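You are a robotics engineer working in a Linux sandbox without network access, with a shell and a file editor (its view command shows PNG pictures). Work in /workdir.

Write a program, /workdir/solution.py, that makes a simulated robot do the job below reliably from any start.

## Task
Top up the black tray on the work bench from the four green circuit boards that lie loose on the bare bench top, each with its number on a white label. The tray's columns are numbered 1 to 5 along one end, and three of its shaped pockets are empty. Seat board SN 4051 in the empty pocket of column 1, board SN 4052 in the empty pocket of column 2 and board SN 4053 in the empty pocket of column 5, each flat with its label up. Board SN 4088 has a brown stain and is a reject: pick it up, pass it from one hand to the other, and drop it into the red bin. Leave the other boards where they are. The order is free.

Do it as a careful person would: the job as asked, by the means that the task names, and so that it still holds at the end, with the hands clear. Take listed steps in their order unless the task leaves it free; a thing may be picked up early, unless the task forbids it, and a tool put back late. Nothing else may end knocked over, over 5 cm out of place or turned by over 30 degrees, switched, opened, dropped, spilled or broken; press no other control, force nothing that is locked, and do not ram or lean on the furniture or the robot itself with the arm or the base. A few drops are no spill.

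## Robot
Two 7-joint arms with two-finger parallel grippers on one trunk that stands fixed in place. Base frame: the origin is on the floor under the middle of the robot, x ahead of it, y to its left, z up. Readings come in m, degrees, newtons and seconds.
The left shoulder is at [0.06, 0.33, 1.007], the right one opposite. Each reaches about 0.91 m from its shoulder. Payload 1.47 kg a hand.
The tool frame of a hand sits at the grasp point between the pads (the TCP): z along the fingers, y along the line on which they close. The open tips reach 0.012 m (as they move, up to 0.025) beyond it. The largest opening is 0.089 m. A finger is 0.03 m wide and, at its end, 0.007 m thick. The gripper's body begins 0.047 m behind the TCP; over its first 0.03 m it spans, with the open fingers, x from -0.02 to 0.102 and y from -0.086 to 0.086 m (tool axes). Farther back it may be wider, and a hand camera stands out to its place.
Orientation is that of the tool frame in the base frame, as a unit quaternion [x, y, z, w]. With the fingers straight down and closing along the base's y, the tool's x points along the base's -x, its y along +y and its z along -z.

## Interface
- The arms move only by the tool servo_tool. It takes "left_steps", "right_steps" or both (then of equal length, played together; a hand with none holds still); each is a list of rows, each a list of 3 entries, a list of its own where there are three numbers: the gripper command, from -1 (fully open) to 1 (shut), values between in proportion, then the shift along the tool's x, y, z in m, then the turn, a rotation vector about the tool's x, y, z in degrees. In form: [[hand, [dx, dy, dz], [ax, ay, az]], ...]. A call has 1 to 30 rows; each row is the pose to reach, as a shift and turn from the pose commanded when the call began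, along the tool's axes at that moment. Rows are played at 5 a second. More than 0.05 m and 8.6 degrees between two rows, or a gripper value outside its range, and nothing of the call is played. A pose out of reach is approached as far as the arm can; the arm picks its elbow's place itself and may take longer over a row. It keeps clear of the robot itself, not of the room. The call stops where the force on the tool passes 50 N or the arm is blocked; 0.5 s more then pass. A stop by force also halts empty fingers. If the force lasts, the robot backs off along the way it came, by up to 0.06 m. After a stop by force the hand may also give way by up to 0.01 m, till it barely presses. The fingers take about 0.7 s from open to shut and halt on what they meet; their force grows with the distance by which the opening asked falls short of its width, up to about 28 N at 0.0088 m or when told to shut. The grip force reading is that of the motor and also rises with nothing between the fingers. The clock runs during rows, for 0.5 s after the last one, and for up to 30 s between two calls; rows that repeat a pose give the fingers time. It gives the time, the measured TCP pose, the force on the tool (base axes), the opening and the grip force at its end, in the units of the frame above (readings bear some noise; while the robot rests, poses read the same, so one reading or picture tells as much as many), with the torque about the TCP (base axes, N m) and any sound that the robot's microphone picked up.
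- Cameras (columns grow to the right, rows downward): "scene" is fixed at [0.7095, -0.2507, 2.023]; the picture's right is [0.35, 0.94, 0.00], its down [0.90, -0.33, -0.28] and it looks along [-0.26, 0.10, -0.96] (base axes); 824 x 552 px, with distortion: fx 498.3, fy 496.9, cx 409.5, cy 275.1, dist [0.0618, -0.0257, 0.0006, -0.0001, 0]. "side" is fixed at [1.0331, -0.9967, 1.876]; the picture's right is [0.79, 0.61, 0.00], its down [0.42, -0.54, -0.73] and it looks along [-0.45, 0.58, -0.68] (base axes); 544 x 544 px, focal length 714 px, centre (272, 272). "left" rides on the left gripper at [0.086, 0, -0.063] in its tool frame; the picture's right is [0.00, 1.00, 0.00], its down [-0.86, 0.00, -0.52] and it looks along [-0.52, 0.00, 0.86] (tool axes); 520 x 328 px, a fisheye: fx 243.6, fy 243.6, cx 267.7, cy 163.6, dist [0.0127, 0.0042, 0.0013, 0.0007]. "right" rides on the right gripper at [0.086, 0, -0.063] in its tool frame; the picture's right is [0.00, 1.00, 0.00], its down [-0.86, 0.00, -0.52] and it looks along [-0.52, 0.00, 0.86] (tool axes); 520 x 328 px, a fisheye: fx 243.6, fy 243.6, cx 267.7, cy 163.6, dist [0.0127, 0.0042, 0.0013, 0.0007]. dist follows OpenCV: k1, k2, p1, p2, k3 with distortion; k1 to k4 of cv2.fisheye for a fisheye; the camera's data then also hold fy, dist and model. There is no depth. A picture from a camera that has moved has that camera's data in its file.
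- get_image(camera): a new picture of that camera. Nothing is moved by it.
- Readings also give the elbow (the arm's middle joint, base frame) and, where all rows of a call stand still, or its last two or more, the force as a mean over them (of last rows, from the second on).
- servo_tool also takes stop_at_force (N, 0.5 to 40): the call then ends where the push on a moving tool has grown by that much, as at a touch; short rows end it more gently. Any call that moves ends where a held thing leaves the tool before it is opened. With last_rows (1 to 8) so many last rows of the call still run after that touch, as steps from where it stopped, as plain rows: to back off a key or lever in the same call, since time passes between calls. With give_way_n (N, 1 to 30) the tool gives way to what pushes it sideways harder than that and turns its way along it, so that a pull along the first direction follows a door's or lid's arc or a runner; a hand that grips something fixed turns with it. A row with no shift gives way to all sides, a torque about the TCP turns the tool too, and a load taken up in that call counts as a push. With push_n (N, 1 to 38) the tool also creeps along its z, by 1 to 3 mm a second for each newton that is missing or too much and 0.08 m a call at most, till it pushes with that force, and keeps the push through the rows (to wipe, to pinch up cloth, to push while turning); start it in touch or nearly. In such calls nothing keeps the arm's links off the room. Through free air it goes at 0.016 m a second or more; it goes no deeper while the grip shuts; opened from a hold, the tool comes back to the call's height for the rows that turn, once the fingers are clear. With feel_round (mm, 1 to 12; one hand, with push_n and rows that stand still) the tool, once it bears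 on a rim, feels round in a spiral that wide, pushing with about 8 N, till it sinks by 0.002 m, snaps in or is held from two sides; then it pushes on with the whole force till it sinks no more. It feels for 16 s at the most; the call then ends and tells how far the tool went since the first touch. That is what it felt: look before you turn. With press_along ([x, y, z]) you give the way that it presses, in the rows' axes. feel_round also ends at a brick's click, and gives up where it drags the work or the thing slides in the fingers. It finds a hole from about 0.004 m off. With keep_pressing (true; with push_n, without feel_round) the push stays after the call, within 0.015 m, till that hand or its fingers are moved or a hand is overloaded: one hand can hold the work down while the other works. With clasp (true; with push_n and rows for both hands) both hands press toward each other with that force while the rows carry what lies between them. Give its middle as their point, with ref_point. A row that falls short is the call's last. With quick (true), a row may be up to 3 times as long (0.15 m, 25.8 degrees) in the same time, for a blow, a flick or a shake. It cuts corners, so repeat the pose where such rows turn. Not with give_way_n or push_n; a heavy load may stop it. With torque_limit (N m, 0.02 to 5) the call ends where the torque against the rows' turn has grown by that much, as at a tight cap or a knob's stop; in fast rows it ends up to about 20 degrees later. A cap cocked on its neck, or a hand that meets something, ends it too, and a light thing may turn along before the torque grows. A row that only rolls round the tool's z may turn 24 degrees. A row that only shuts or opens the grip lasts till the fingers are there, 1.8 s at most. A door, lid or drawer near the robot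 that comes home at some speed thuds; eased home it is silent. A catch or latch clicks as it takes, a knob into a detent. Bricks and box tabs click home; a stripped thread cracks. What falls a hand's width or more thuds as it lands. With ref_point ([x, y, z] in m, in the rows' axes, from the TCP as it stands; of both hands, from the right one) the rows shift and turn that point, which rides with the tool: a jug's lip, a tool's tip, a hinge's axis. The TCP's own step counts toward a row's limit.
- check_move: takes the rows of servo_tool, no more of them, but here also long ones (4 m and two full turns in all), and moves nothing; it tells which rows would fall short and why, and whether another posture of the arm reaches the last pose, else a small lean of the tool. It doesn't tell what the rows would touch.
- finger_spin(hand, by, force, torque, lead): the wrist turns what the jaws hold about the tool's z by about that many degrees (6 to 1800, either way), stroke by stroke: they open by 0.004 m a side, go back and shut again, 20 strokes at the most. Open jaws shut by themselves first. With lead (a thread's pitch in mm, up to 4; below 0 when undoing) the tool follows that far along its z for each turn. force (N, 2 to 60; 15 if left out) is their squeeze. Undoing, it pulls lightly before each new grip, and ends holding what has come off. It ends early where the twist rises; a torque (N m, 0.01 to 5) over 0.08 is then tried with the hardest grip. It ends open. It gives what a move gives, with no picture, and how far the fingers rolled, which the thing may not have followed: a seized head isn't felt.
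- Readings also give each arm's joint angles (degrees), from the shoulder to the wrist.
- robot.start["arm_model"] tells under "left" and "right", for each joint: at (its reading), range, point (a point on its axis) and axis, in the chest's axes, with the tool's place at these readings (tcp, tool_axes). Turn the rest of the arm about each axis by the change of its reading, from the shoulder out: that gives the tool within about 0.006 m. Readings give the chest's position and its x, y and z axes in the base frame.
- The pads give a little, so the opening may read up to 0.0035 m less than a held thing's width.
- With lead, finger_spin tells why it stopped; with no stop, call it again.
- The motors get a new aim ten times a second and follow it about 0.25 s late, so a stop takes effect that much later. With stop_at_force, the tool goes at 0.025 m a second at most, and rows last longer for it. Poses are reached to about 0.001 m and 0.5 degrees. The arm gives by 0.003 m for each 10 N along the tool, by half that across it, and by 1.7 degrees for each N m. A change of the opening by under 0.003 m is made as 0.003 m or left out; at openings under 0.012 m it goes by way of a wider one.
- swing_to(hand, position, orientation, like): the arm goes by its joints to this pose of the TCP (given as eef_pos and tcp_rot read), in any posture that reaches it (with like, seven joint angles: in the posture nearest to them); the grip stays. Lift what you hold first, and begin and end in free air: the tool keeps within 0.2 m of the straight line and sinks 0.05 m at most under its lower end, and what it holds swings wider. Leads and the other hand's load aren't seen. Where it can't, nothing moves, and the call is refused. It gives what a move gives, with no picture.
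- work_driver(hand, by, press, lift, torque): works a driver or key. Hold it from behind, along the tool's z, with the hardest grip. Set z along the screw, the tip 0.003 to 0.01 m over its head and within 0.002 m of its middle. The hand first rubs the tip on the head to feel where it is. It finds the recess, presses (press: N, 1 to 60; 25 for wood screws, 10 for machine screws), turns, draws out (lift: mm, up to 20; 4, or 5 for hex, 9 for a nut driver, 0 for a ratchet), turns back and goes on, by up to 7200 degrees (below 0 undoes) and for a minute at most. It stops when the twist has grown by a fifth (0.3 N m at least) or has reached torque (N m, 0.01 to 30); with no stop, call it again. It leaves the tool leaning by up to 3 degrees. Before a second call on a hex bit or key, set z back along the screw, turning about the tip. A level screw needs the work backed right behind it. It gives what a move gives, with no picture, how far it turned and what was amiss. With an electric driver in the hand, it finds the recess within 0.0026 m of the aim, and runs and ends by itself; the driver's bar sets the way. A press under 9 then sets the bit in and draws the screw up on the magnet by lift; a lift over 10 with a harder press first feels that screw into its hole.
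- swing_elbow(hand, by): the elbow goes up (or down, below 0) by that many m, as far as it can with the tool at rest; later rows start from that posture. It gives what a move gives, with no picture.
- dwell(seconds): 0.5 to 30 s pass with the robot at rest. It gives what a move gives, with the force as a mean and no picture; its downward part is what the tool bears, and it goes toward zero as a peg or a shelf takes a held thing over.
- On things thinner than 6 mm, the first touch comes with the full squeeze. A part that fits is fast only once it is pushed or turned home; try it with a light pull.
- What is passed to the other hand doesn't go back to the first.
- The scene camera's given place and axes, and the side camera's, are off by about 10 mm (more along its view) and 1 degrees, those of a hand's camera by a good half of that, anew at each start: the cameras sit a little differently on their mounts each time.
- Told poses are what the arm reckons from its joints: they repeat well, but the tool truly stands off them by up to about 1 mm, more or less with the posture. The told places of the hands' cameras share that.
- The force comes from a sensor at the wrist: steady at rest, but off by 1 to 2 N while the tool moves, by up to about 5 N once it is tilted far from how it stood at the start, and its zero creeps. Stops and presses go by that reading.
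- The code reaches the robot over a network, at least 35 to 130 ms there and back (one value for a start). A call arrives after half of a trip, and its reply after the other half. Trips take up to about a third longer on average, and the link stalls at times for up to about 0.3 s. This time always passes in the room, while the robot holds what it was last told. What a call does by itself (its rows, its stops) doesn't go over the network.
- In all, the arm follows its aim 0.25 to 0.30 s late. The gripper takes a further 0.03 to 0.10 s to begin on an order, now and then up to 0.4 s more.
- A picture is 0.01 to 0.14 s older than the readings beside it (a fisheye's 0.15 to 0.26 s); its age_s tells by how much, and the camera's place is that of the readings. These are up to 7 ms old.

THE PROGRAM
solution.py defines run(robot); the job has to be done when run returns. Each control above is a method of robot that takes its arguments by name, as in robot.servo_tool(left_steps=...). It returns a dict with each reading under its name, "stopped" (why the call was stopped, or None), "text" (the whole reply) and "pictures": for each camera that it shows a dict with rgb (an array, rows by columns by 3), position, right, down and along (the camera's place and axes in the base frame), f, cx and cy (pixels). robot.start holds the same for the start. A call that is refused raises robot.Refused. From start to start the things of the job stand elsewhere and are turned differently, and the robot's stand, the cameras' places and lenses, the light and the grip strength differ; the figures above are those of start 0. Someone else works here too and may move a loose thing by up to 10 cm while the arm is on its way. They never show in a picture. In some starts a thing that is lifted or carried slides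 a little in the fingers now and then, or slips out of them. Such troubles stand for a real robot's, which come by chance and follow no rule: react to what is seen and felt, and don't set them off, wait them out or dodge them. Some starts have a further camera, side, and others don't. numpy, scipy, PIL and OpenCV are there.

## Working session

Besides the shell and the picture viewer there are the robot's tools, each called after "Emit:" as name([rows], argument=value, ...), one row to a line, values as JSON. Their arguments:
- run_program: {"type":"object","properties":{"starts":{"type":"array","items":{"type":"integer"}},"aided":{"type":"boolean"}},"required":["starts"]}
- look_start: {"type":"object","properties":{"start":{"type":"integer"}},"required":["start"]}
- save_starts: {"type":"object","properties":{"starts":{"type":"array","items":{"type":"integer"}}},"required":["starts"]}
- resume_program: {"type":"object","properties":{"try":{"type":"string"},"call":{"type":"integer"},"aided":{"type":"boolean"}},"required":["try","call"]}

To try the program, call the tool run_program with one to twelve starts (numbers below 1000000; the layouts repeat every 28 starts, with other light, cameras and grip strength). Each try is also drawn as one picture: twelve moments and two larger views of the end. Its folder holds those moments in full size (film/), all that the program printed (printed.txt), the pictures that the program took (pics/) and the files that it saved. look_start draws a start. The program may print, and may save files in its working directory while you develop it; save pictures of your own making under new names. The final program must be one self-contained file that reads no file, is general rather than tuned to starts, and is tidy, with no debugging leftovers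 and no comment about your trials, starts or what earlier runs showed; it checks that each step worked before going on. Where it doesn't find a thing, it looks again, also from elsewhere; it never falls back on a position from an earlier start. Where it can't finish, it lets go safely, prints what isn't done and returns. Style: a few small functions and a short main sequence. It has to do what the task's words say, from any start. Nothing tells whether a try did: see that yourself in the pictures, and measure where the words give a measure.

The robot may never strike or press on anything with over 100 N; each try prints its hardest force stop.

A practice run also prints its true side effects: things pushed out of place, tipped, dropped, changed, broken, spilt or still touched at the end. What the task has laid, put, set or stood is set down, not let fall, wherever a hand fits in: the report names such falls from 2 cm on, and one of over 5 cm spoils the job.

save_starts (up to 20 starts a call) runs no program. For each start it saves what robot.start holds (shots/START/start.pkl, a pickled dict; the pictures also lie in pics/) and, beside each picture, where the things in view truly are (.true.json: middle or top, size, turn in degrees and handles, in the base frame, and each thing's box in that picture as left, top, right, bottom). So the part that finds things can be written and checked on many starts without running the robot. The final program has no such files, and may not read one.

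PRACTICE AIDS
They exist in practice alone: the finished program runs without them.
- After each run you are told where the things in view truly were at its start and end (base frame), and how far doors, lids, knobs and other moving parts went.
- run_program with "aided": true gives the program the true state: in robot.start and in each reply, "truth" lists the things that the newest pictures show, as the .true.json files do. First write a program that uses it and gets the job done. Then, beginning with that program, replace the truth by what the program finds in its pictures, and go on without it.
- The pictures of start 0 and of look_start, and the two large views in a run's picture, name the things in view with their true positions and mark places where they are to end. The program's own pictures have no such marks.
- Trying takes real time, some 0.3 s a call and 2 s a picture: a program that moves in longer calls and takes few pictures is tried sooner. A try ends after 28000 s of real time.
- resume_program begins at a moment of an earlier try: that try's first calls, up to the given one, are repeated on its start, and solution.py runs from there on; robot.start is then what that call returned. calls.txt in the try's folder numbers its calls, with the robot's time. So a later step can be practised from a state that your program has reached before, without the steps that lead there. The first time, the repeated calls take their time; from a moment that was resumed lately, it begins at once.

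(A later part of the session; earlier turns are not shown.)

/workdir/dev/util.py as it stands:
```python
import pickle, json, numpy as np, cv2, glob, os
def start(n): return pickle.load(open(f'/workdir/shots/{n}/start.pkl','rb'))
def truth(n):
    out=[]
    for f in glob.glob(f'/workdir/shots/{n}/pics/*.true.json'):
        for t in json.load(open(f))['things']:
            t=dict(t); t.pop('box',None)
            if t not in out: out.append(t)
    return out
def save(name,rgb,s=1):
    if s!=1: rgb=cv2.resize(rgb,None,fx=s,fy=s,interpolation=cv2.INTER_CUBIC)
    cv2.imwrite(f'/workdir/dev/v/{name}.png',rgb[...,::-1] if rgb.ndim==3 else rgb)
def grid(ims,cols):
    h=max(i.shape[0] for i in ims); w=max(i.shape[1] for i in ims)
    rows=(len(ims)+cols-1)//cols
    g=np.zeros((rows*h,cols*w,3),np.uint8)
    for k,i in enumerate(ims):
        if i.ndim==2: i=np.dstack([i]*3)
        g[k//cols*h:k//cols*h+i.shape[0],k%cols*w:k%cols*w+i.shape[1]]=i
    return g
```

Emit:
run_program(starts=[399,400,401,402,403,404,405,406,407,408,409,410])

```text
start 399: the program ran to its end; ended at 351 s after 205 calls; force stops 0; side effects: none; picture: runs/040_start399/film.png
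truly, at the start (base frame, m): circuit board middle [0.475, 0.517, 0.887], turned -107.0 degrees; rework bin middle [0.458, -0.477, 0.91], turned -179.0 degrees; circuit board middle [0.561, 0.343, 0.887], turned -131.0 degrees; station tray pocket B1 top [0.61, 0.04, 0.914], turned -90.0 degrees; circuit board middle [0.559, 0.199, 0.887], turned 120.0 degrees; station tray pocket B2 top [0.61, -0.034, 0.913], turned -90.0 degrees; circuit board middle [0.757, -0.424, 0.887], turned -164.0 degrees; station tray pocket A5 top [0.498, -0.254, 0.911], turned -90.0 degrees; circuit board middle [0.498, -0.18, 0.919], turned -90.0 degrees; circuit board middle [0.498, -0.107, 0.919], turned -91.0 degrees; circuit board middle [0.498, 0.04, 0.92], turned -90.0 degrees; circuit board middle [0.498, -0.034, 0.92], turned -91.0 degrees; circuit board middle [0.61, -0.18, 0.919], turned -90.0 degrees; circuit board middle [0.61, -0.254, 0.918], turned -89.0 degrees; circuit board middle [0.61, -0.108, 0.919], turned -90.0 degrees; tester power switch middle [0.697, 0.16, 0.966], turned to 0.0 degrees (shut 0.0, open 90.0)
truly, at the end (base frame, m): circuit board middle [0.431, -0.472, 0.891], turned -86.0 degrees; rework bin middle [0.458, -0.477, 0.91], turned -179.0 degrees; circuit board middle [0.611, 0.039, 0.92], turned -90.0 degrees; station tray pocket B1 top [0.61, 0.04, 0.914], turned -90.0 degrees; circuit board middle [0.609, -0.034, 0.92], turned -90.0 degrees; station tray pocket B2 top [0.61, -0.034, 0.913], turned -90.0 degrees; circuit board middle [0.499, -0.255, 0.918], turned -91.0 degrees; station tray pocket A5 top [0.498, -0.254, 0.911], turned -90.0 degrees
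truly, parts that move: tester power switch turns from 0 (shut) to 90 (open) degrees: 0 at the start, 0 to 0 on the way, 0 at the end; green start button slides from 0 (shut) to 4 (open) mm: -0 at the start, -0 to -0 on the way, -0 at the end; white near button slides from 0 (shut) to 4 (open) mm: -0 at the start, -0 to -0 on the way, -0 at the end; black far button slides from 0 (shut) to 4 (open) mm: -0 at the start, -0 to -0 on the way, -0 at the end; red stop button slides from 0 (shut) to 7 (open) mm: 0 at the start, 0 to 0 on the way, 0 at the end; drive switch turns from 0 (shut) to 90 (open) degrees: 0 at the start, 0 to 0 on the way, 0 at the end; clamp switch turns from 0 (shut) to 90 (open) degrees: 0 at the start, 0 to 0 on the way, 0 at the end; yellow read button slides from 0 (shut) to 4 (open) mm: -0 at the start, -0 to -0 on the way, -0 at the end

start 400: the program ran to its end; ended at 405 s after 223 calls; force stops 0; side effects: none; picture: runs/040_start400/film.png
truly, at the start (base frame, m): circuit board middle [0.515, 0.425, 0.887], turned 65.0 degrees; rework bin middle [0.6, -0.464, 0.91], turned 6.0 degrees; circuit board middle [0.608, 0.133, 0.887], turned 82.0 degrees; station tray pocket B1 top [0.61, 0.005, 0.911], turned -90.0 degrees; circuit board middle [0.556, 0.279, 0.887], turned -35.0 degrees; station tray pocket B2 top [0.61, -0.069, 0.911], turned -90.0 degrees; circuit board middle [0.796, -0.421, 0.887], turned -121.0 degrees; station tray pocket A5 top [0.498, -0.289, 0.911], turned -90.0 degrees; circuit board middle [0.498, -0.142, 0.918], turned -91.0 degrees; circuit board middle [0.498, -0.215, 0.918], turned -90.0 degrees; circuit board middle [0.498, -0.068, 0.918], turned -91.0 degrees; circuit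 board middle [0.498, 0.005, 0.918], turned -90.0 degrees; circuit board middle [0.61, -0.143, 0.918], turned -90.0 degrees; circuit board middle [0.61, -0.215, 0.918], turned -90.0 degrees; circuit board middle [0.61, -0.289, 0.918], turned -89.0 degrees; station tray middle [0.66, -0.142, 0.917], turned -90.0 degrees
truly, at the end (base frame, m): circuit board middle [0.576, -0.466, 0.891], turned -81.0 degrees; rework bin middle [0.6, -0.464, 0.91], turned 6.0 degrees; circuit board middle [0.609, 0.006, 0.918], turned -90.0 degrees; station tray pocket B1 top [0.61, 0.005, 0.911], turned -90.0 degrees; circuit board middle [0.612, -0.068, 0.918], turned -90.0 degrees; station tray pocket B2 top [0.61, -0.069, 0.911], turned -90.0 degrees; circuit board middle [0.499, -0.288, 0.918], turned -90.0 degrees; station tray pocket A5 top [0.498, -0.289, 0.911], turned -90.0 degrees
truly, parts that move: green start button slides from 0 (shut) to 4 (open) mm: -0 at the start, -0 to -0 on the way, -0 at the end; white near button slides from 0 (shut) to 4 (open) mm: -0 at the start, -0 to -0 on the way, -0 at the end; black far button slides from 0 (shut) to 4 (open) mm: -0 at the start, -0 to -0 on the way, -0 at the end; drive switch turns from 0 (shut) to 90 (open) degrees: 0 at the start, 0 to 0 on the way, 0 at the end; clamp switch turns from 0 (shut) to 90 (open) degrees: 0 at the start, 0 to 0 on the way, 0 at the end; red stop button slides from 0 (shut) to 7 (open) mm: 0 at the start, 0 to 0 on the way, 0 at the end; tester power switch turns from 0 (shut) to 90 (open) degrees: 0 at the start, 0 to 0 on the way, 0 at the end; test probes slides from 0 (shut) to 3 (open) mm: -0 at the start, -0 to -0 on the way, -0 at the end

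start 401: the program ran to its end; ended at 484 s after 270 calls; force stops 0; side effects: none; picture: runs/040_start401/film.png
truly, at the start (base frame, m): circuit board middle [0.449, 0.451, 0.887], turned -103.0 degrees; rework bin middle [0.46, -0.454, 0.91], turned 180.0 degrees; circuit board middle [0.525, 0.303, 0.887], turned 65.0 degrees; station tray pocket B1 top [0.61, -0.007, 0.911], turned -90.0 degrees; circuit board middle [0.484, 0.138, 0.887], turned 42.0 degrees; station tray pocket B2 top [0.61, -0.081, 0.911], turned -90.0 degrees; circuit board middle [0.816, -0.48, 0.887], turned 123.0 degrees; station tray pocket A5 top [0.498, -0.301, 0.911], turned -90.0 degrees; circuit board middle [0.498, -0.007, 0.918], turned -90.0 degrees; circuit board middle [0.498, -0.08, 0.918], turned -91.0 degrees; circuit board middle [0.498, -0.227, 0.918], turned -90.0 degrees; circuit board middle [0.498, -0.154, 0.918], turned -91.0 degrees; tester power switch middle [0.697, 0.21, 0.966], turned to 0.0 degrees (shut 0.0, open 90.0); circuit board middle [0.61, -0.227, 0.918], turned -90.0 degrees; circuit board middle [0.61, -0.155, 0.918], turned -90.0 degrees
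truly, at the end (base frame, m): circuit board middle [0.431, -0.455, 0.891], turned -92.0 degrees; rework bin middle [0.46, -0.454, 0.91], turned 180.0 degrees; circuit board middle [0.61, -0.007, 0.918], turned -90.0 degrees; station tray pocket B1 top [0.61, -0.007, 0.911], turned -90.0 degrees; circuit board middle [0.611, -0.08, 0.918], turned -90.0 degrees; station tray pocket B2 top [0.61, -0.081, 0.911], turned -90.0 degrees; circuit board middle [0.497, -0.303, 0.918], turned -90.0 degrees; station tray pocket A5 top [0.498, -0.301, 0.911], turned -90.0 degrees
truly, parts that move: tester power switch turns from 0 (shut) to 90 (open) degrees: 0 at the start, 0 to 0 on the way, 0 at the end; green start button slides from 0 (shut) to 4 (open) mm: -0 at the start, -0 to -0 on the way, -0 at the end; white near button slides from 0 (shut) to 4 (open) mm: -0 at the start, -0 to -0 on the way, -0 at the end; black far button slides from 0 (shut) to 4 (open) mm: -0 at the start, -0 to -0 on the way, -0 at the end; red stop button slides from 0 (shut) to 7 (open) mm: 0 at the start, 0 to 0 on the way, 0 at the end; drive switch turns from 0 (shut) to 90 (open) degrees: 0 at the start, 0 to 0 on the way, 0 at the end; clamp switch turns from 0 (shut) to 90 (open) degrees: 0 at the start, 0 to 0 on the way, 0 at the end; red air valve turns from 0 (shut) to 90 (open) degrees: 0 at the start, 0 to 0 on the way, 0 at the end
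Setback: the board slipped out of the right hand
Setback: the board is not where it was expected

start 402: the program ran to its end; ended at 316 s after 182 calls; force stops 0; side effects: none; picture: runs/040_start402/film.png
truly, at the start (base frame, m): circuit board middle [0.551, 0.429, 0.887], turned -26.0 degrees; rework bin middle [0.443, -0.389, 0.91], turned 116.0 degrees; circuit board middle [0.564, 0.28, 0.887], turned -169.0 degrees; station tray pocket B1 top [0.61, 0.08, 0.911], turned -90.0 degrees; circuit board middle [0.43, 0.38, 0.887], turned -84.0 degrees; station tray pocket B2 top [0.61, 0.006, 0.911], turned -90.0 degrees; circuit board middle [0.81, -0.345, 0.887], turned 133.0 degrees; station tray pocket A5 top [0.498, -0.214, 0.911], turned -90.0 degrees; circuit board middle [0.498, -0.14, 0.918], turned -90.0 degrees; circuit board middle [0.498, -0.067, 0.918], turned -91.0 degrees; circuit board middle [0.498, 0.007, 0.918], turned -91.0 degrees; circuit board middle [0.498, 0.08, 0.918], turned -90.0 degrees; circuit board middle [0.61, -0.14, 0.918], turned -90.0 degrees; circuit board middle [0.61, -0.068, 0.918], turned -90.0 degrees; circuit board middle [0.61, -0.214, 0.918], turned -89.0 degrees; station tray middle [0.66, -0.067, 0.917], turned -90.0 degrees
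truly, at the end (base frame, m): circuit board middle [0.453, -0.414, 0.891], turned 30.0 degrees; rework bin middle [0.443, -0.389, 0.91], turned 116.0 degrees; circuit board middle [0.61, 0.082, 0.918], turned -90.0 degrees; station tray pocket B1 top [0.61, 0.08, 0.911], turned -90.0 degrees; circuit board middle [0.609, 0.007, 0.918], turned -90.0 degrees; station tray pocket B2 top [0.61, 0.006, 0.911], turned -90.0 degrees; circuit board middle [0.498, -0.215, 0.918], turned -90.0 degrees; station tray pocket A5 top [0.498, -0.214, 0.911], turned -90.0 degrees
truly, parts that move: green start button slides from 0 (shut) to 4 (open) mm: -0 at the start, -0 to -0 on the way, -0 at the end; white near button slides from 0 (shut) to 4 (open) mm: -0 at the start, -0 to -0 on the way, -0 at the end; drive switch turns from 0 (shut) to 90 (open) degrees: 0 at the start, 0 to 0 on the way, 0 at the end; black far button slides from 0 (shut) to 4 (open) mm: -0 at the start, -0 to -0 on the way, -0 at the end; clamp switch turns from 0 (shut) to 90 (open) degrees: 0 at the start, 0 to 0 on the way, 0 at the end; red stop button slides from 0 (shut) to 7 (open) mm: 0 at the start, 0 to 0 on the way, 0 at the end; tester power switch turns from 0 (shut) to 90 (open) degrees: 0 at the start, 0 to 0 on the way, 0 at the end; yellow read button slides from 0 (shut) to 4 (open) mm: -0 at the start, -0 to -0 on the way, -0 at the end

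start 403: the program ran to its end; ended at 410 s after 225 calls; force stops 0; side effects: none; picture: runs/040_start403/film.png
truly, at the start (base frame, m): circuit board middle [0.468, 0.197, 0.887], turned -17.0 degrees; rework bin middle [0.627, -0.484, 0.91], turned -6.0 degrees; circuit board middle [0.653, 0.389, 0.887], turned -46.0 degrees; station tray pocket B1 top [0.66, 0.031, 0.911], turned -90.0 degrees; circuit board middle [0.645, 0.217, 0.887], turned 110.0 degrees; station tray pocket B2 top [0.66, -0.043, 0.911], turned -90.0 degrees; circuit board middle [0.792, -0.395, 0.887], turned 72.0 degrees; station tray pocket A5 top [0.548, -0.263, 0.911], turned -90.0 degrees; circuit board middle [0.548, -0.189, 0.918], turned -90.0 degrees; circuit board middle [0.548, -0.116, 0.918], turned -91.0 degrees; circuit board middle [0.548, -0.042, 0.918], turned -91.0 degrees; circuit board middle [0.548, 0.031, 0.918], turned -90.0 degrees; circuit board middle [0.66, -0.189, 0.918], turned -90.0 degrees; circuit board middle [0.66, -0.117, 0.918], turned -90.0 degrees
truly, at the end (base frame, m): circuit board middle [0.607, -0.488, 0.891], turned -101.0 degrees; rework bin middle [0.626, -0.484, 0.91], turned -6.0 degrees; circuit board middle [0.662, 0.03, 0.918], turned -90.0 degrees; station tray pocket B1 top [0.66, 0.031, 0.911], turned -90.0 degrees; circuit board middle [0.66, -0.043, 0.918], turned -90.0 degrees; station tray pocket B2 top [0.66, -0.043, 0.911], turned -90.0 degrees; circuit board middle [0.549, -0.264, 0.918], turned -90.0 degrees; station tray pocket A5 top [0.548, -0.263, 0.911], turned -90.0 degrees
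truly, parts that move: green start button slides from 0 (shut) to 4 (open) mm: -0 at the start, -0 to -0 on the way, -0 at the end; white near button slides from 0 (shut) to 4 (open) mm: -0 at the start, -0 to -0 on the way, -0 at the end; black far button slides from 0 (shut) to 4 (open) mm: -0 at the start, -0 to -0 on the way, -0 at the end; drive switch turns from 0 (shut) to 90 (open) degrees: 0 at the start, 0 to 0 on the way, 0 at the end; clamp switch turns from 0 (shut) to 90 (open) degrees: 0 at the start, 0 to 0 on the way, 0 at the end; tester power switch turns from 0 (shut) to 90 (open) degrees: 0 at the start, 0 to 0 on the way, 0 at the end; yellow read button slides from 0 (shut) to 4 (open) mm: -0 at the start, -0 to -0 on the way, -0 at the end; tester lid turns from 0 (shut) to 100 (open) degrees: 100 at the start, 100 to 100 on the way, 100 at the end

start 404: the program ran to its end; ended at 480 s after 266 calls; force stops 0; side effects: none; picture: runs/040_start404/film.png
truly, at the start (base frame, m): circuit board middle [0.436, 0.446, 0.887], turned 68.0 degrees; rework bin middle [0.497, -0.44, 0.91], turned 1.0 degrees; circuit board middle [0.537, 0.282, 0.887], turned 0.0 degrees; station tray pocket B1 top [0.61, 0.001, 0.911], turned -90.0 degrees; circuit board middle [0.422, 0.276, 0.887], turned -4.0 degrees; station tray pocket B2 top [0.61, -0.072, 0.911], turned -90.0 degrees; circuit board middle [0.725, -0.469, 0.887], turned 123.0 degrees; station tray pocket A5 top [0.498, -0.293, 0.911], turned -90.0 degrees; circuit board middle [0.498, -0.146, 0.918], turned -91.0 degrees; circuit board middle [0.498, -0.219, 0.918], turned -90.0 degrees; circuit board middle [0.498, -0.072, 0.918], turned -91.0 degrees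; circuit board middle [0.498, 0.002, 0.918], turned -90.0 degrees; circuit board middle [0.61, -0.147, 0.918], turned -90.0 degrees; circuit board middle [0.61, -0.219, 0.918], turned -90.0 degrees; tester power switch middle [0.697, 0.21, 0.966], turned to 0.0 degrees (shut 0.0, open 90.0); circuit board middle [0.611, -0.292, 0.918], turned -89.0 degrees
truly, at the end (base frame, m): circuit board middle [0.474, -0.432, 0.891], turned -81.0 degrees; rework bin middle [0.497, -0.44, 0.91], turned 1.0 degrees; circuit board middle [0.61, 0.001, 0.918], turned -90.0 degrees; station tray pocket B1 top [0.61, 0.001, 0.911], turned -90.0 degrees; circuit board middle [0.61, -0.073, 0.918], turned -90.0 degrees; station tray pocket B2 top [0.61, -0.072, 0.911], turned -90.0 degrees; circuit board middle [0.499, -0.295, 0.918], turned -91.0 degrees; station tray pocket A5 top [0.498, -0.293, 0.911], turned -90.0 degrees
truly, parts that move: tester power switch turns from 0 (shut) to 90 (open) degrees: 0 at the start, 0 to 0 on the way, 0 at the end; green start button slides from 0 (shut) to 4 (open) mm: -0 at the start, -0 to -0 on the way, -0 at the end; white near button slides from 0 (shut) to 4 (open) mm: -0 at the start, -0 to -0 on the way, -0 at the end; black far button slides from 0 (shut) to 4 (open) mm: -0 at the start, -0 to -0 on the way, -0 at the end; drive switch turns from 0 (shut) to 90 (open) degrees: 0 at the start, 0 to 0 on the way, 0 at the end; clamp switch turns from 0 (shut) to 90 (open) degrees: 0 at the start, 0 to 0 on the way, 0 at the end; red stop button slides from 0 (shut) to 7 (open) mm: 0 at the start, 0 to 0 on the way, 0 at the end; yellow read button slides from 0 (shut) to 4 (open) mm: -0 at the start, -0 to -0 on the way, -0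 at the end
Setback: the board is not where it was expected
Setback: the board slipped out of the left hand

start 405: the program ran to its end; ended at 488 s after 294 calls; force stops 0; side effects: none; picture: runs/040_start405/film.png
truly, at the start (base frame, m): circuit board middle [0.466, 0.476, 0.887], turned -171.0 degrees; rework bin middle [0.46, -0.269, 0.91], turned -180.0 degrees; circuit board middle [0.573, 0.454, 0.887], turned -85.0 degrees; station tray pocket B1 top [0.61, 0.178, 0.911], turned -90.0 degrees; circuit board middle [0.583, 0.333, 0.887], turned 116.0 degrees; station tray pocket B2 top [0.61, 0.105, 0.911], turned -90.0 degrees; circuit board middle [0.778, -0.409, 0.887], turned 95.0 degrees; station tray pocket A5 top [0.498, -0.116, 0.911], turned -90.0 degrees; circuit board middle [0.498, -0.042, 0.918], turned -90.0 degrees; circuit board middle [0.498, 0.031, 0.918], turned -91.0 degrees; circuit board middle [0.498, 0.179, 0.918], turned -90.0 degrees; circuit board middle [0.498, 0.105, 0.918], turned -91.0 degrees; circuit board middle [0.611, -0.115, 0.918], turned -89.0 degrees; circuit board middle [0.61, -0.042, 0.918], turned -90.0 degrees; white near button middle [0.444, -0.38, 0.904], slid to -0.0 (shut 0.0, open 0.004); circuit board middle [0.61, 0.03, 0.918], turned -90.0 degrees
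truly, at the end (base frame, m): circuit board middle [0.443, -0.269, 0.891], turned -60.0 degrees; rework bin middle [0.459, -0.269, 0.91], turned 180.0 degrees; circuit board middle [0.609, 0.178, 0.918], turned -90.0 degrees; station tray pocket B1 top [0.61, 0.178, 0.911], turned -90.0 degrees; circuit board middle [0.61, 0.103, 0.918], turned -91.0 degrees; station tray pocket B2 top [0.61, 0.104, 0.911], turned -90.0 degrees; circuit board middle [0.499, -0.117, 0.918], turned -90.0 degrees; station tray pocket A5 top [0.498, -0.116, 0.911], turned -90.0 degrees
truly, parts that move: white near button slides from 0 (shut) to 4 (open) mm: -0 at the start, -0 to -0 on the way, -0 at the end; drive switch turns from 0 (shut) to 90 (open) degrees: 0 at the start, 0 to 0 on the way, 0 at the end; black far button slides from 0 (shut) to 4 (open) mm: -0 at the start, -0 to -0 on the way, -0 at the end; red stop button slides from 0 (shut) to 7 (open) mm: 0 at the start, 0 to 0 on the way, 0 at the end; clamp switch turns from 0 (shut) to 90 (open) degrees: 0 at the start, 0 to 0 on the way, 0 at the end; red air valve turns from 0 (shut) to 90 (open) degrees: 0 at the start, 0 to 0 on the way, 0 at the end; tester power switch turns from 0 (shut) to 90 (open) degrees: 0 at the start, 0 to 0 on the way, 0 at the end; green start button slides from 0 (shut) to 4 (open) mm: -0 at the start, -0 to -0 on the way, -0 at the end
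Setback: the board slipped out of the left hand
Setback: the board slipped out of the left hand
Setback: the board is not where it was expected

start 406: the program ran to its end; ended at 390 s after 214 calls; force stops 0; side effects: none; picture: runs/040_start406/film.png
truly, at the start (base frame, m): circuit board middle [0.438, 0.568, 0.887], turned 61.0 degrees; rework bin middle [0.549, -0.455, 0.91], turned 170.0 degrees; circuit board middle [0.588, 0.33, 0.887], turned 7.0 degrees; station tray pocket B1 top [0.61, 0.095, 0.914], turned -90.0 degrees; circuit board middle [0.481, 0.248, 0.887], turned 167.0 degrees; station tray pocket B2 top [0.61, 0.021, 0.913], turned -90.0 degrees; circuit board middle [0.759, -0.469, 0.887], turned 50.0 degrees; station tray pocket A5 top [0.498, -0.199, 0.911], turned -90.0 degrees; circuit board middle [0.498, 0.096, 0.92], turned -90.0 degrees; circuit board middle [0.498, -0.124, 0.919], turned -90.0 degrees; circuit board middle [0.498, -0.051, 0.919], turned -91.0 degrees; tester power switch middle [0.697, 0.21, 0.966], turned to 0.0 degrees (shut 0.0, open 90.0); circuit board middle [0.498, 0.023, 0.92], turned -91.0 degrees; green start button middle [0.695, 0.39, 0.961], slid to -0.0 (shut 0.0, open 0.004); circuit board middle [0.61, -0.124, 0.919], turned -90.0 degrees; circuit board middle [0.61, -0.198, 0.918], turned -91.0 degrees
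truly, at the end (base frame, m): circuit board middle [0.527, -0.451, 0.891], turned -101.0 degrees; rework bin middle [0.549, -0.455, 0.91], turned 170.0 degrees; circuit board middle [0.61, 0.095, 0.92], turned -90.0 degrees; station tray pocket B1 top [0.61, 0.095, 0.914], turned -90.0 degrees; circuit board middle [0.61, 0.021, 0.92], turned -90.0 degrees; station tray pocket B2 top [0.61, 0.021, 0.913], turned -90.0 degrees; circuit board middle [0.498, -0.199, 0.918], turned -90.0 degrees; station tray pocket A5 top [0.498, -0.199, 0.911], turned -90.0 degrees
truly, parts that move: tester power switch turns from 0 (shut) to 90 (open) degrees: 0 at the start, 0 to 0 on the way, 0 at the end; green start button slides from 0 (shut) to 4 (open) mm: -0 at the start, -0 to -0 on the way, -0 at the end; white near button slides from 0 (shut) to 4 (open) mm: -0 at the start, -0 to -0 on the way, -0 at the end; drive switch turns from 0 (shut) to 90 (open) degrees: 0 at the start, 0 to 0 on the way, 0 at the end; black far button slides from 0 (shut) to 4 (open) mm: -0 at the start, -0 to -0 on the way, -0 at the end; clamp switch turns from 0 (shut) to 90 (open) degrees: 0 at the start, 0 to 0 on the way, 0 at the end; red stop button slides from 0 (shut) to 7 (open) mm: 0 at the start, 0 to 0 on the way, 0 at the end; tester lid turns from 0 (shut) to 100 (open) degrees: 100 at the start, 100 to 100 on the way, 100 at the end
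Setback: the board is not where it was expected

start 407: the program ran to its end; ended at 418 s after 242 calls; force stops 0; side effects: none; picture: runs/040_start407/film.png
truly, at the start (base frame, m): circuit board middle [0.539, 0.313, 0.887], turned 122.0 degrees; rework bin middle [0.46, -0.521, 0.91], turned 180.0 degrees; circuit board middle [0.574, 0.184, 0.887], turned 30.0 degrees; station tray pocket B1 top [0.61, -0.077, 0.911], turned -90.0 degrees; circuit board middle [0.426, 0.06, 0.887], turned -74.0 degrees; station tray pocket B2 top [0.61, -0.151, 0.911], turned -90.0 degrees; circuit board middle [0.674, -0.585, 0.887], turned -137.0 degrees; station tray pocket A5 top [0.498, -0.371, 0.911], turned -90.0 degrees; circuit board middle [0.498, -0.077, 0.918], turned -90.0 degrees; circuit board middle [0.498, -0.224, 0.918], turned -91.0 degrees; circuit board middle [0.498, -0.297, 0.918], turned -90.0 degrees; circuit board middle [0.497, -0.15, 0.918], turned -91.0 degrees; circuit board middle [0.61, -0.225, 0.918], turned -90.0 degrees; circuit board middle [0.61, -0.297, 0.918], turned -90.0 degrees; circuit board middle [0.61, -0.371, 0.918], turned -89.0 degrees; tester power switch middle [0.697, 0.16, 0.966], turned to 0.0 degrees (shut 0.0, open 90.0)
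truly, at the end (base frame, m): circuit board middle [0.436, -0.512, 0.891], turned -89.0 degrees; rework bin middle [0.459, -0.521, 0.91], turned 180.0 degrees; circuit board middle [0.612, -0.078, 0.918], turned -90.0 degrees; station tray pocket B1 top [0.61, -0.077, 0.911], turned -90.0 degrees; circuit board middle [0.61, -0.149, 0.918], turned -90.0 degrees; station tray pocket B2 top [0.61, -0.151, 0.911], turned -90.0 degrees; circuit board middle [0.498, -0.371, 0.918], turned -90.0 degrees; station tray pocket A5 top [0.498, -0.371, 0.911], turned -90.0 degrees
truly, parts that move: tester power switch turns from 0 (shut) to 90 (open) degrees: 0 at the start, 0 to 0 on the way, 0 at the end; green start button slides from 0 (shut) to 4 (open) mm: -0 at the start, -0 to -0 on the way, -0 at the end; white near button slides from 0 (shut) to 4 (open) mm: -0 at the start, -0 to -0 on the way, -0 at the end; black far button slides from 0 (shut) to 4 (open) mm: -0 at the start, -0 to -0 on the way, -0 at the end; red stop button slides from 0 (shut) to 7 (open) mm: 0 at the start, 0 to 0 on the way, 0 at the end; drive switch turns from 0 (shut) to 90 (open) degrees: 0 at the start, 0 to 0 on the way, 0 at the end; clamp switch turns from 0 (shut) to 90 (open) degrees: 0 at the start, 0 to 0 on the way, 0 at the end; red air valve turns from 0 (shut) to 90 (open) degrees: 0 at the start, 0 to 0 on the way, 0 at the end
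Setback: the board slipped out of the left hand

start 408: the program ran to its end; ended at 449 s after 249 calls; force stops 0; side effects: none; picture: runs/040_start408/film.png
truly, at the start (base frame, m): circuit board middle [0.527, 0.404, 0.887], turned 94.0 degrees; rework bin middle [0.534, -0.449, 0.91], turned 166.0 degrees; circuit board middle [0.533, 0.244, 0.887], turned 36.0 degrees; station tray pocket B1 top [0.61, 0.009, 0.911], turned -90.0 degrees; circuit board middle [0.471, 0.132, 0.887], turned 94.0 degrees; station tray pocket B2 top [0.61, -0.065, 0.911], turned -90.0 degrees; circuit board middle [0.661, -0.668, 0.887], turned -57.0 degrees; station tray pocket A5 top [0.498, -0.285, 0.911], turned -90.0 degrees; circuit board middle [0.498, -0.211, 0.918], turned -90.0 degrees; circuit board middle [0.498, -0.138, 0.918], turned -91.0 degrees; circuit board middle [0.498, -0.064, 0.918], turned -91.0 degrees; circuit board middle [0.61, -0.211, 0.918], turned -90.0 degrees; circuit board middle [0.61, -0.285, 0.918], turned -89.0 degrees; circuit board middle [0.498, 0.009, 0.918], turned -90.0 degrees; circuit board middle [0.61, -0.139, 0.918], turned -90.0 degrees; station tray middle [0.66, -0.138, 0.917], turned -90.0 degrees
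truly, at the end (base frame, m): circuit board middle [0.514, -0.44, 0.891], turned -93.0 degrees; rework bin middle [0.533, -0.449, 0.91], turned 166.0 degrees; circuit board middle [0.611, 0.008, 0.918], turned -90.0 degrees; station tray pocket B1 top [0.61, 0.009, 0.911], turned -90.0 degrees; circuit board middle [0.609, -0.065, 0.918], turned -91.0 degrees; station tray pocket B2 top [0.61, -0.065, 0.911], turned -90.0 degrees; circuit board middle [0.497, -0.285, 0.918], turned -90.0 degrees; station tray pocket A5 top [0.498, -0.285, 0.911], turned -90.0 degrees
truly, parts that move: green start button slides from 0 (shut) to 4 (open) mm: -0 at the start, -0 to -0 on the way, -0 at the end; white near button slides from 0 (shut) to 4 (open) mm: -0 at the start, -0 to -0 on the way, -0 at the end; black far button slides from 0 (shut) to 4 (open) mm: -0 at the start, -0 to -0 on the way, -0 at the end; red stop button slides from 0 (shut) to 7 (open) mm: 0 at the start, 0 to 0 on the way, 0 at the end; drive switch turns from 0 (shut) to 90 (open) degrees: 0 at the start, 0 to 0 on the way, 0 at the end; clamp switch turns from 0 (shut) to 90 (open) degrees: 0 at the start, 0 to 0 on the way, 0 at the end; tester power switch turns from 0 (shut) to 90 (open) degrees: 0 at the start, 0 to 0 on the way, 0 at the end; red air valve turns from 0 (shut) to 90 (open) degrees: 0 at the start, 0 to 0 on the way, 0 at the end
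Setback: the board is not where it was expected

start 409: the program ran to its end; ended at 431 s after 231 calls; force stops 0; side effects: none; picture: runs/040_start409/film.png
truly, at the start (base frame, m): circuit board middle [0.487, 0.512, 0.887], turned -115.0 degrees; rework bin middle [0.508, -0.426, 0.91], turned -61.0 degrees; circuit board middle [0.544, 0.361, 0.887], turned -106.0 degrees; station tray pocket B1 top [0.61, 0.072, 0.911], turned -90.0 degrees; circuit board middle [0.597, 0.203, 0.887], turned 151.0 degrees; station tray pocket B2 top [0.61, -0.001, 0.911], turned -90.0 degrees; circuit board middle [0.671, -0.353, 0.887], turned -105.0 degrees; station tray pocket A5 top [0.498, -0.222, 0.911], turned -90.0 degrees; circuit board middle [0.498, -0.148, 0.918], turned -90.0 degrees; circuit board middle [0.498, -0.075, 0.918], turned -91.0 degrees; circuit board middle [0.498, -0.001, 0.918], turned -91.0 degrees; circuit board middle [0.498, 0.073, 0.918], turned -90.0 degrees; circuit board middle [0.61, -0.148, 0.918], turned -90.0 degrees; circuit board middle [0.61, -0.076, 0.918], turned -90.0 degrees; circuit board middle [0.611, -0.221, 0.918], turned -89.0 degrees; station tray middle [0.66, -0.075, 0.917], turned -90.0 degrees
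truly, at the end (base frame, m): circuit board middle [0.522, -0.441, 0.891], turned 34.0 degrees; rework bin middle [0.508, -0.426, 0.91], turned -61.0 degrees; circuit board middle [0.611, 0.072, 0.918], turned -90.0 degrees; station tray pocket B1 top [0.61, 0.072, 0.911], turned -90.0 degrees; circuit board middle [0.611, -0.002, 0.918], turned -90.0 degrees; station tray pocket B2 top [0.61, -0.001, 0.911], turned -90.0 degrees; circuit board middle [0.498, -0.222, 0.918], turned -91.0 degrees; station tray pocket A5 top [0.498, -0.222, 0.911], turned -90.0 degrees
truly, parts that move: white near button slides from 0 (shut) to 4 (open) mm: -0 at the start, -0 to -0 on the way, -0 at the end; drive switch turns from 0 (shut) to 90 (open) degrees: 0 at the start, 0 to 0 on the way, 0 at the end; black far button slides from 0 (shut) to 4 (open) mm: -0 at the start, -0 to -0 on the way, -0 at the end; clamp switch turns from 0 (shut) to 90 (open) degrees: 0 at the start, 0 to 0 on the way, 0 at the end; red stop button slides from 0 (shut) to 7 (open) mm: 0 at the start, 0 to 0 on the way, 0 at the end; green start button slides from 0 (shut) to 4 (open) mm: -0 at the start, -0 to -0 on the way, -0 at the end; tester power switch turns from 0 (shut) to 90 (open) degrees: 0 at the start, 0 to 0 on the way, 0 at the end; test probes slides from 0 (shut) to 3 (open) mm: -0 at the start, -0 to -0 on the way, -0 at the end

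start 410: the program ran to its end; ended at 361 s after 202 calls; force stops 0; side effects: none; picture: runs/040_start410/film.png
truly, at the start (base frame, m): circuit board middle [0.505, 0.478, 0.887], turned 80.0 degrees; rework bin middle [0.51, -0.437, 0.91], turned 180.0 degrees; circuit board middle [0.605, 0.177, 0.887], turned -176.0 degrees; station tray pocket B1 top [0.66, 0.01, 0.911], turned -90.0 degrees; circuit board middle [0.499, 0.339, 0.887], turned -159.0 degrees; station tray pocket B2 top [0.66, -0.064, 0.911], turned -90.0 degrees; circuit board middle [0.744, -0.462, 0.887], turned 2.0 degrees; station tray pocket A5 top [0.548, -0.284, 0.911], turned -90.0 degrees; circuit board middle [0.548, -0.21, 0.918], turned -90.0 degrees; circuit board middle [0.548, -0.137, 0.918], turned -91.0 degrees; circuit board middle [0.548, 0.01, 0.918], turned -90.0 degrees; circuit board middle [0.548, -0.063, 0.918], turned -91.0 degrees; circuit board middle [0.66, -0.21, 0.918], turned -90.0 degrees; circuit board middle [0.66, -0.138, 0.918], turned -90.0 degrees; circuit board middle [0.66, -0.284, 0.918], turned -89.0 degrees
truly, at the end (base frame, m): circuit board middle [0.488, -0.434, 0.891], turned -82.0 degrees; rework bin middle [0.509, -0.437, 0.91], turned -180.0 degrees; circuit board middle [0.661, 0.009, 0.918], turned -90.0 degrees; station tray pocket B1 top [0.66, 0.01, 0.911], turned -90.0 degrees; circuit board middle [0.661, -0.064, 0.918], turned -90.0 degrees; station tray pocket B2 top [0.66, -0.064, 0.911], turned -90.0 degrees; circuit board middle [0.548, -0.284, 0.918], turned -90.0 degrees; station tray pocket A5 top [0.548, -0.284, 0.911], turned -90.0 degrees
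truly, parts that move: green start button slides from 0 (shut) to 4 (open) mm: -0 at the start, -0 to -0 on the way, -0 at the end; white near button slides from 0 (shut) to 4 (open) mm: -0 at the start, -0 to -0 on the way, -0 at the end; black far button slides from 0 (shut) to 4 (open) mm: -0 at the start, -0 to -0 on the way, -0 at the end; red stop button slides from 0 (shut) to 7 (open) mm: 0 at the start, 0 to 0 on the way, 0 at the end; drive switch turns from 0 (shut) to 90 (open) degrees: 0 at the start, 0 to 0 on the way, 0 at the end; clamp switch turns from 0 (shut) to 90 (open) degrees: 0 at the start, 0 to 0 on the way, 0 at the end; tester power switch turns from 0 (shut) to 90 (open) degrees: 0 at the start, 0 to 0 on the way, 0 at the end; test probes slides from 0 (shut) to 3 (open) mm: -0 at the start, -0 to -0 on the way, -0 at the end
```

View /workdir/runs/040_start405/film.png

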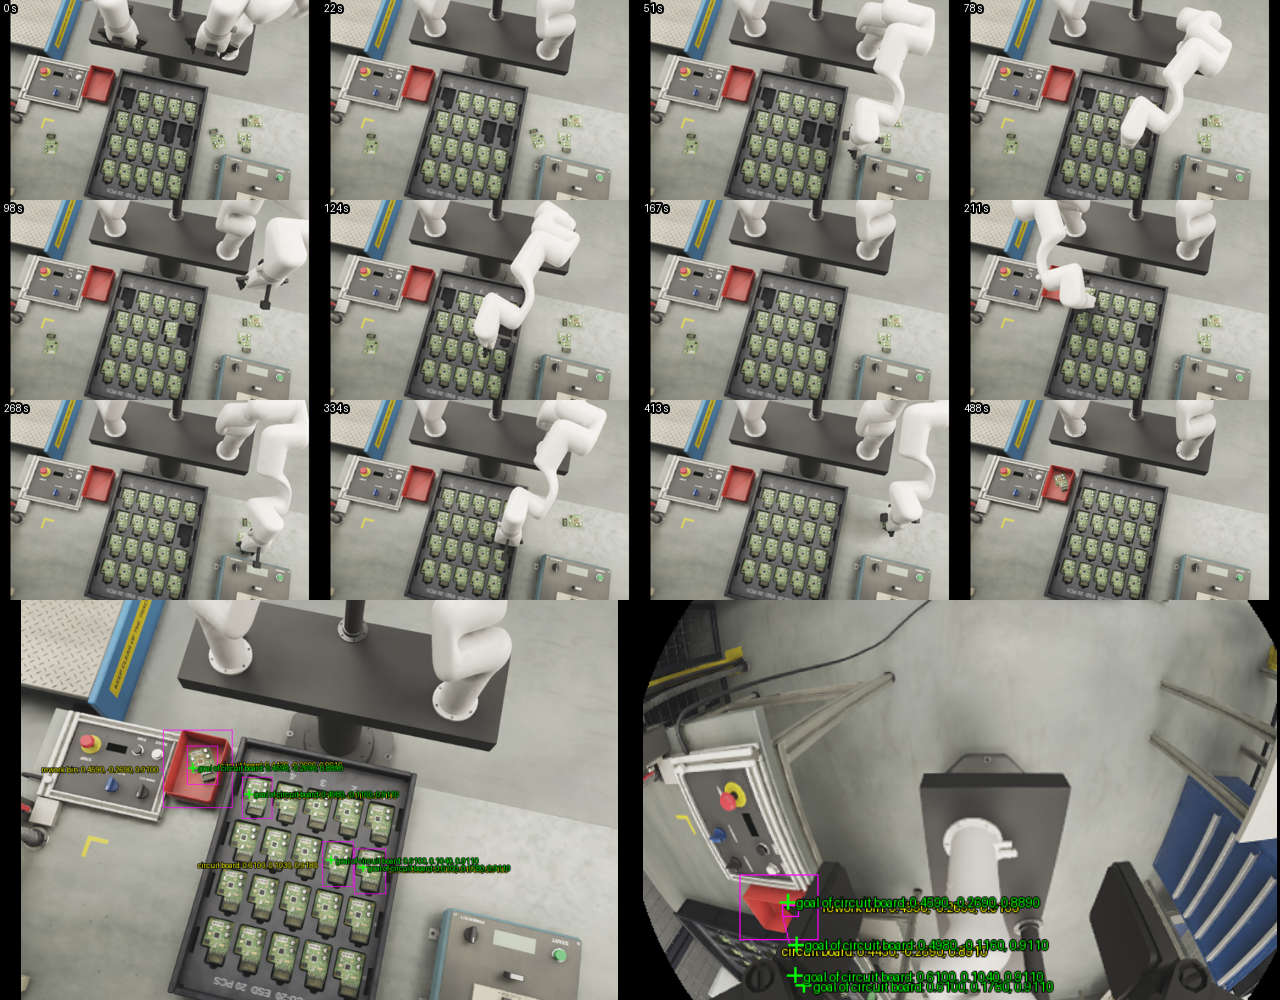

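```bash
cd /workdir; cmp solution.py dev/final.py && echo same; mkdir -p dev/old10 && cp dev/p?.py dev/final.py dev/old10/; ls runs/040_start405 runs/040_start405/film; ls runs/040_start405/pics | grep png | tr '\n' ' '; head -20 runs/040_start405/calls.txt; cat runs/040_start405/printed.txt
```

```text
same
runs/040_start405:
calls.txt
film
film.png
pics
printed.txt
solution.py

runs/040_start405/film:
00_0s.png
01_22s.png
02_51s.png
03_78s.png
04_98s.png
05_124s.png
06_167s.png
07_211s.png
08_268s.png
09_334s.png
10_413s.png
11_488s.png
000_left.png 000_right.png 000_scene.png 000_side.png 007_left.png 014_right.png 015_scene.png 022_left.png 027_left.png 035_left.png 043_left.png 047_left.png 063_scene.png 071_left.png 076_left.png 082_left.png 090_left.png 095_left.png 099_left.png 101_left.png 104_left.png 106_left.png 108_left.png 119_left.png 130_right.png 136_right.png 143_right.png 148_right.png 154_right.png 157_right.png 169_right.png 179_left.png 184_left.png 190_left.png 195_left.png 203_scene.png 209_left.png 214_left.png 219_left.png 226_left.png 230_left.png 234_left.png 237_left.png 246_left.png 251_left.png 255_left.png 264_scene.png 270_left.png 274_left.png 279_left.png 285_left.png 290_left.png 302_left.png 313_right.png 316_right.png 331_right.png 1 0.2 s check_move
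2 5.4 s servo_tool
3 5.5 s check_move
4 10.7 s servo_tool
5 10.8 s get_image
6 11.0 s check_move
7 16.4 s servo_tool
8 16.5 s check_move
9 21.7 s servo_tool
10 21.8 s get_image
11 22.0 s get_image
12 25.1 s check_move
13 28.5 s servo_tool
14 28.6 s check_move
15 32.0 s servo_tool
16 33.0 s servo_tool
17 33.0 s get_image
18 34.9 s check_move
19 37.5 s servo_tool
20 39.0 s servo_tool
Setback: the board slipped out of the left hand
Setback: the board slipped out of the left hand
Setback: the board is not where it was expected
```

```bash
cd /workdir/dev; python - <<'EOF'
from util import *
R='/workdir/runs/040_start405/pics/'
ims=[]
for n in ('119_left','169_right','246_left','302_left','313_right','331_right'):
    im=cv2.imread(R+n+'.png')[...,::-1].copy(); im=cv2.resize(im,None,fx=1.5,fy=1.5,interpolation=cv2.INTER_CUBIC); cv2.putText(im,n,(5,20),0,.6,(255,255,0),2); ims.append(im)
save('g',grid(ims,2))
EOF
```

```text
(no output)
```

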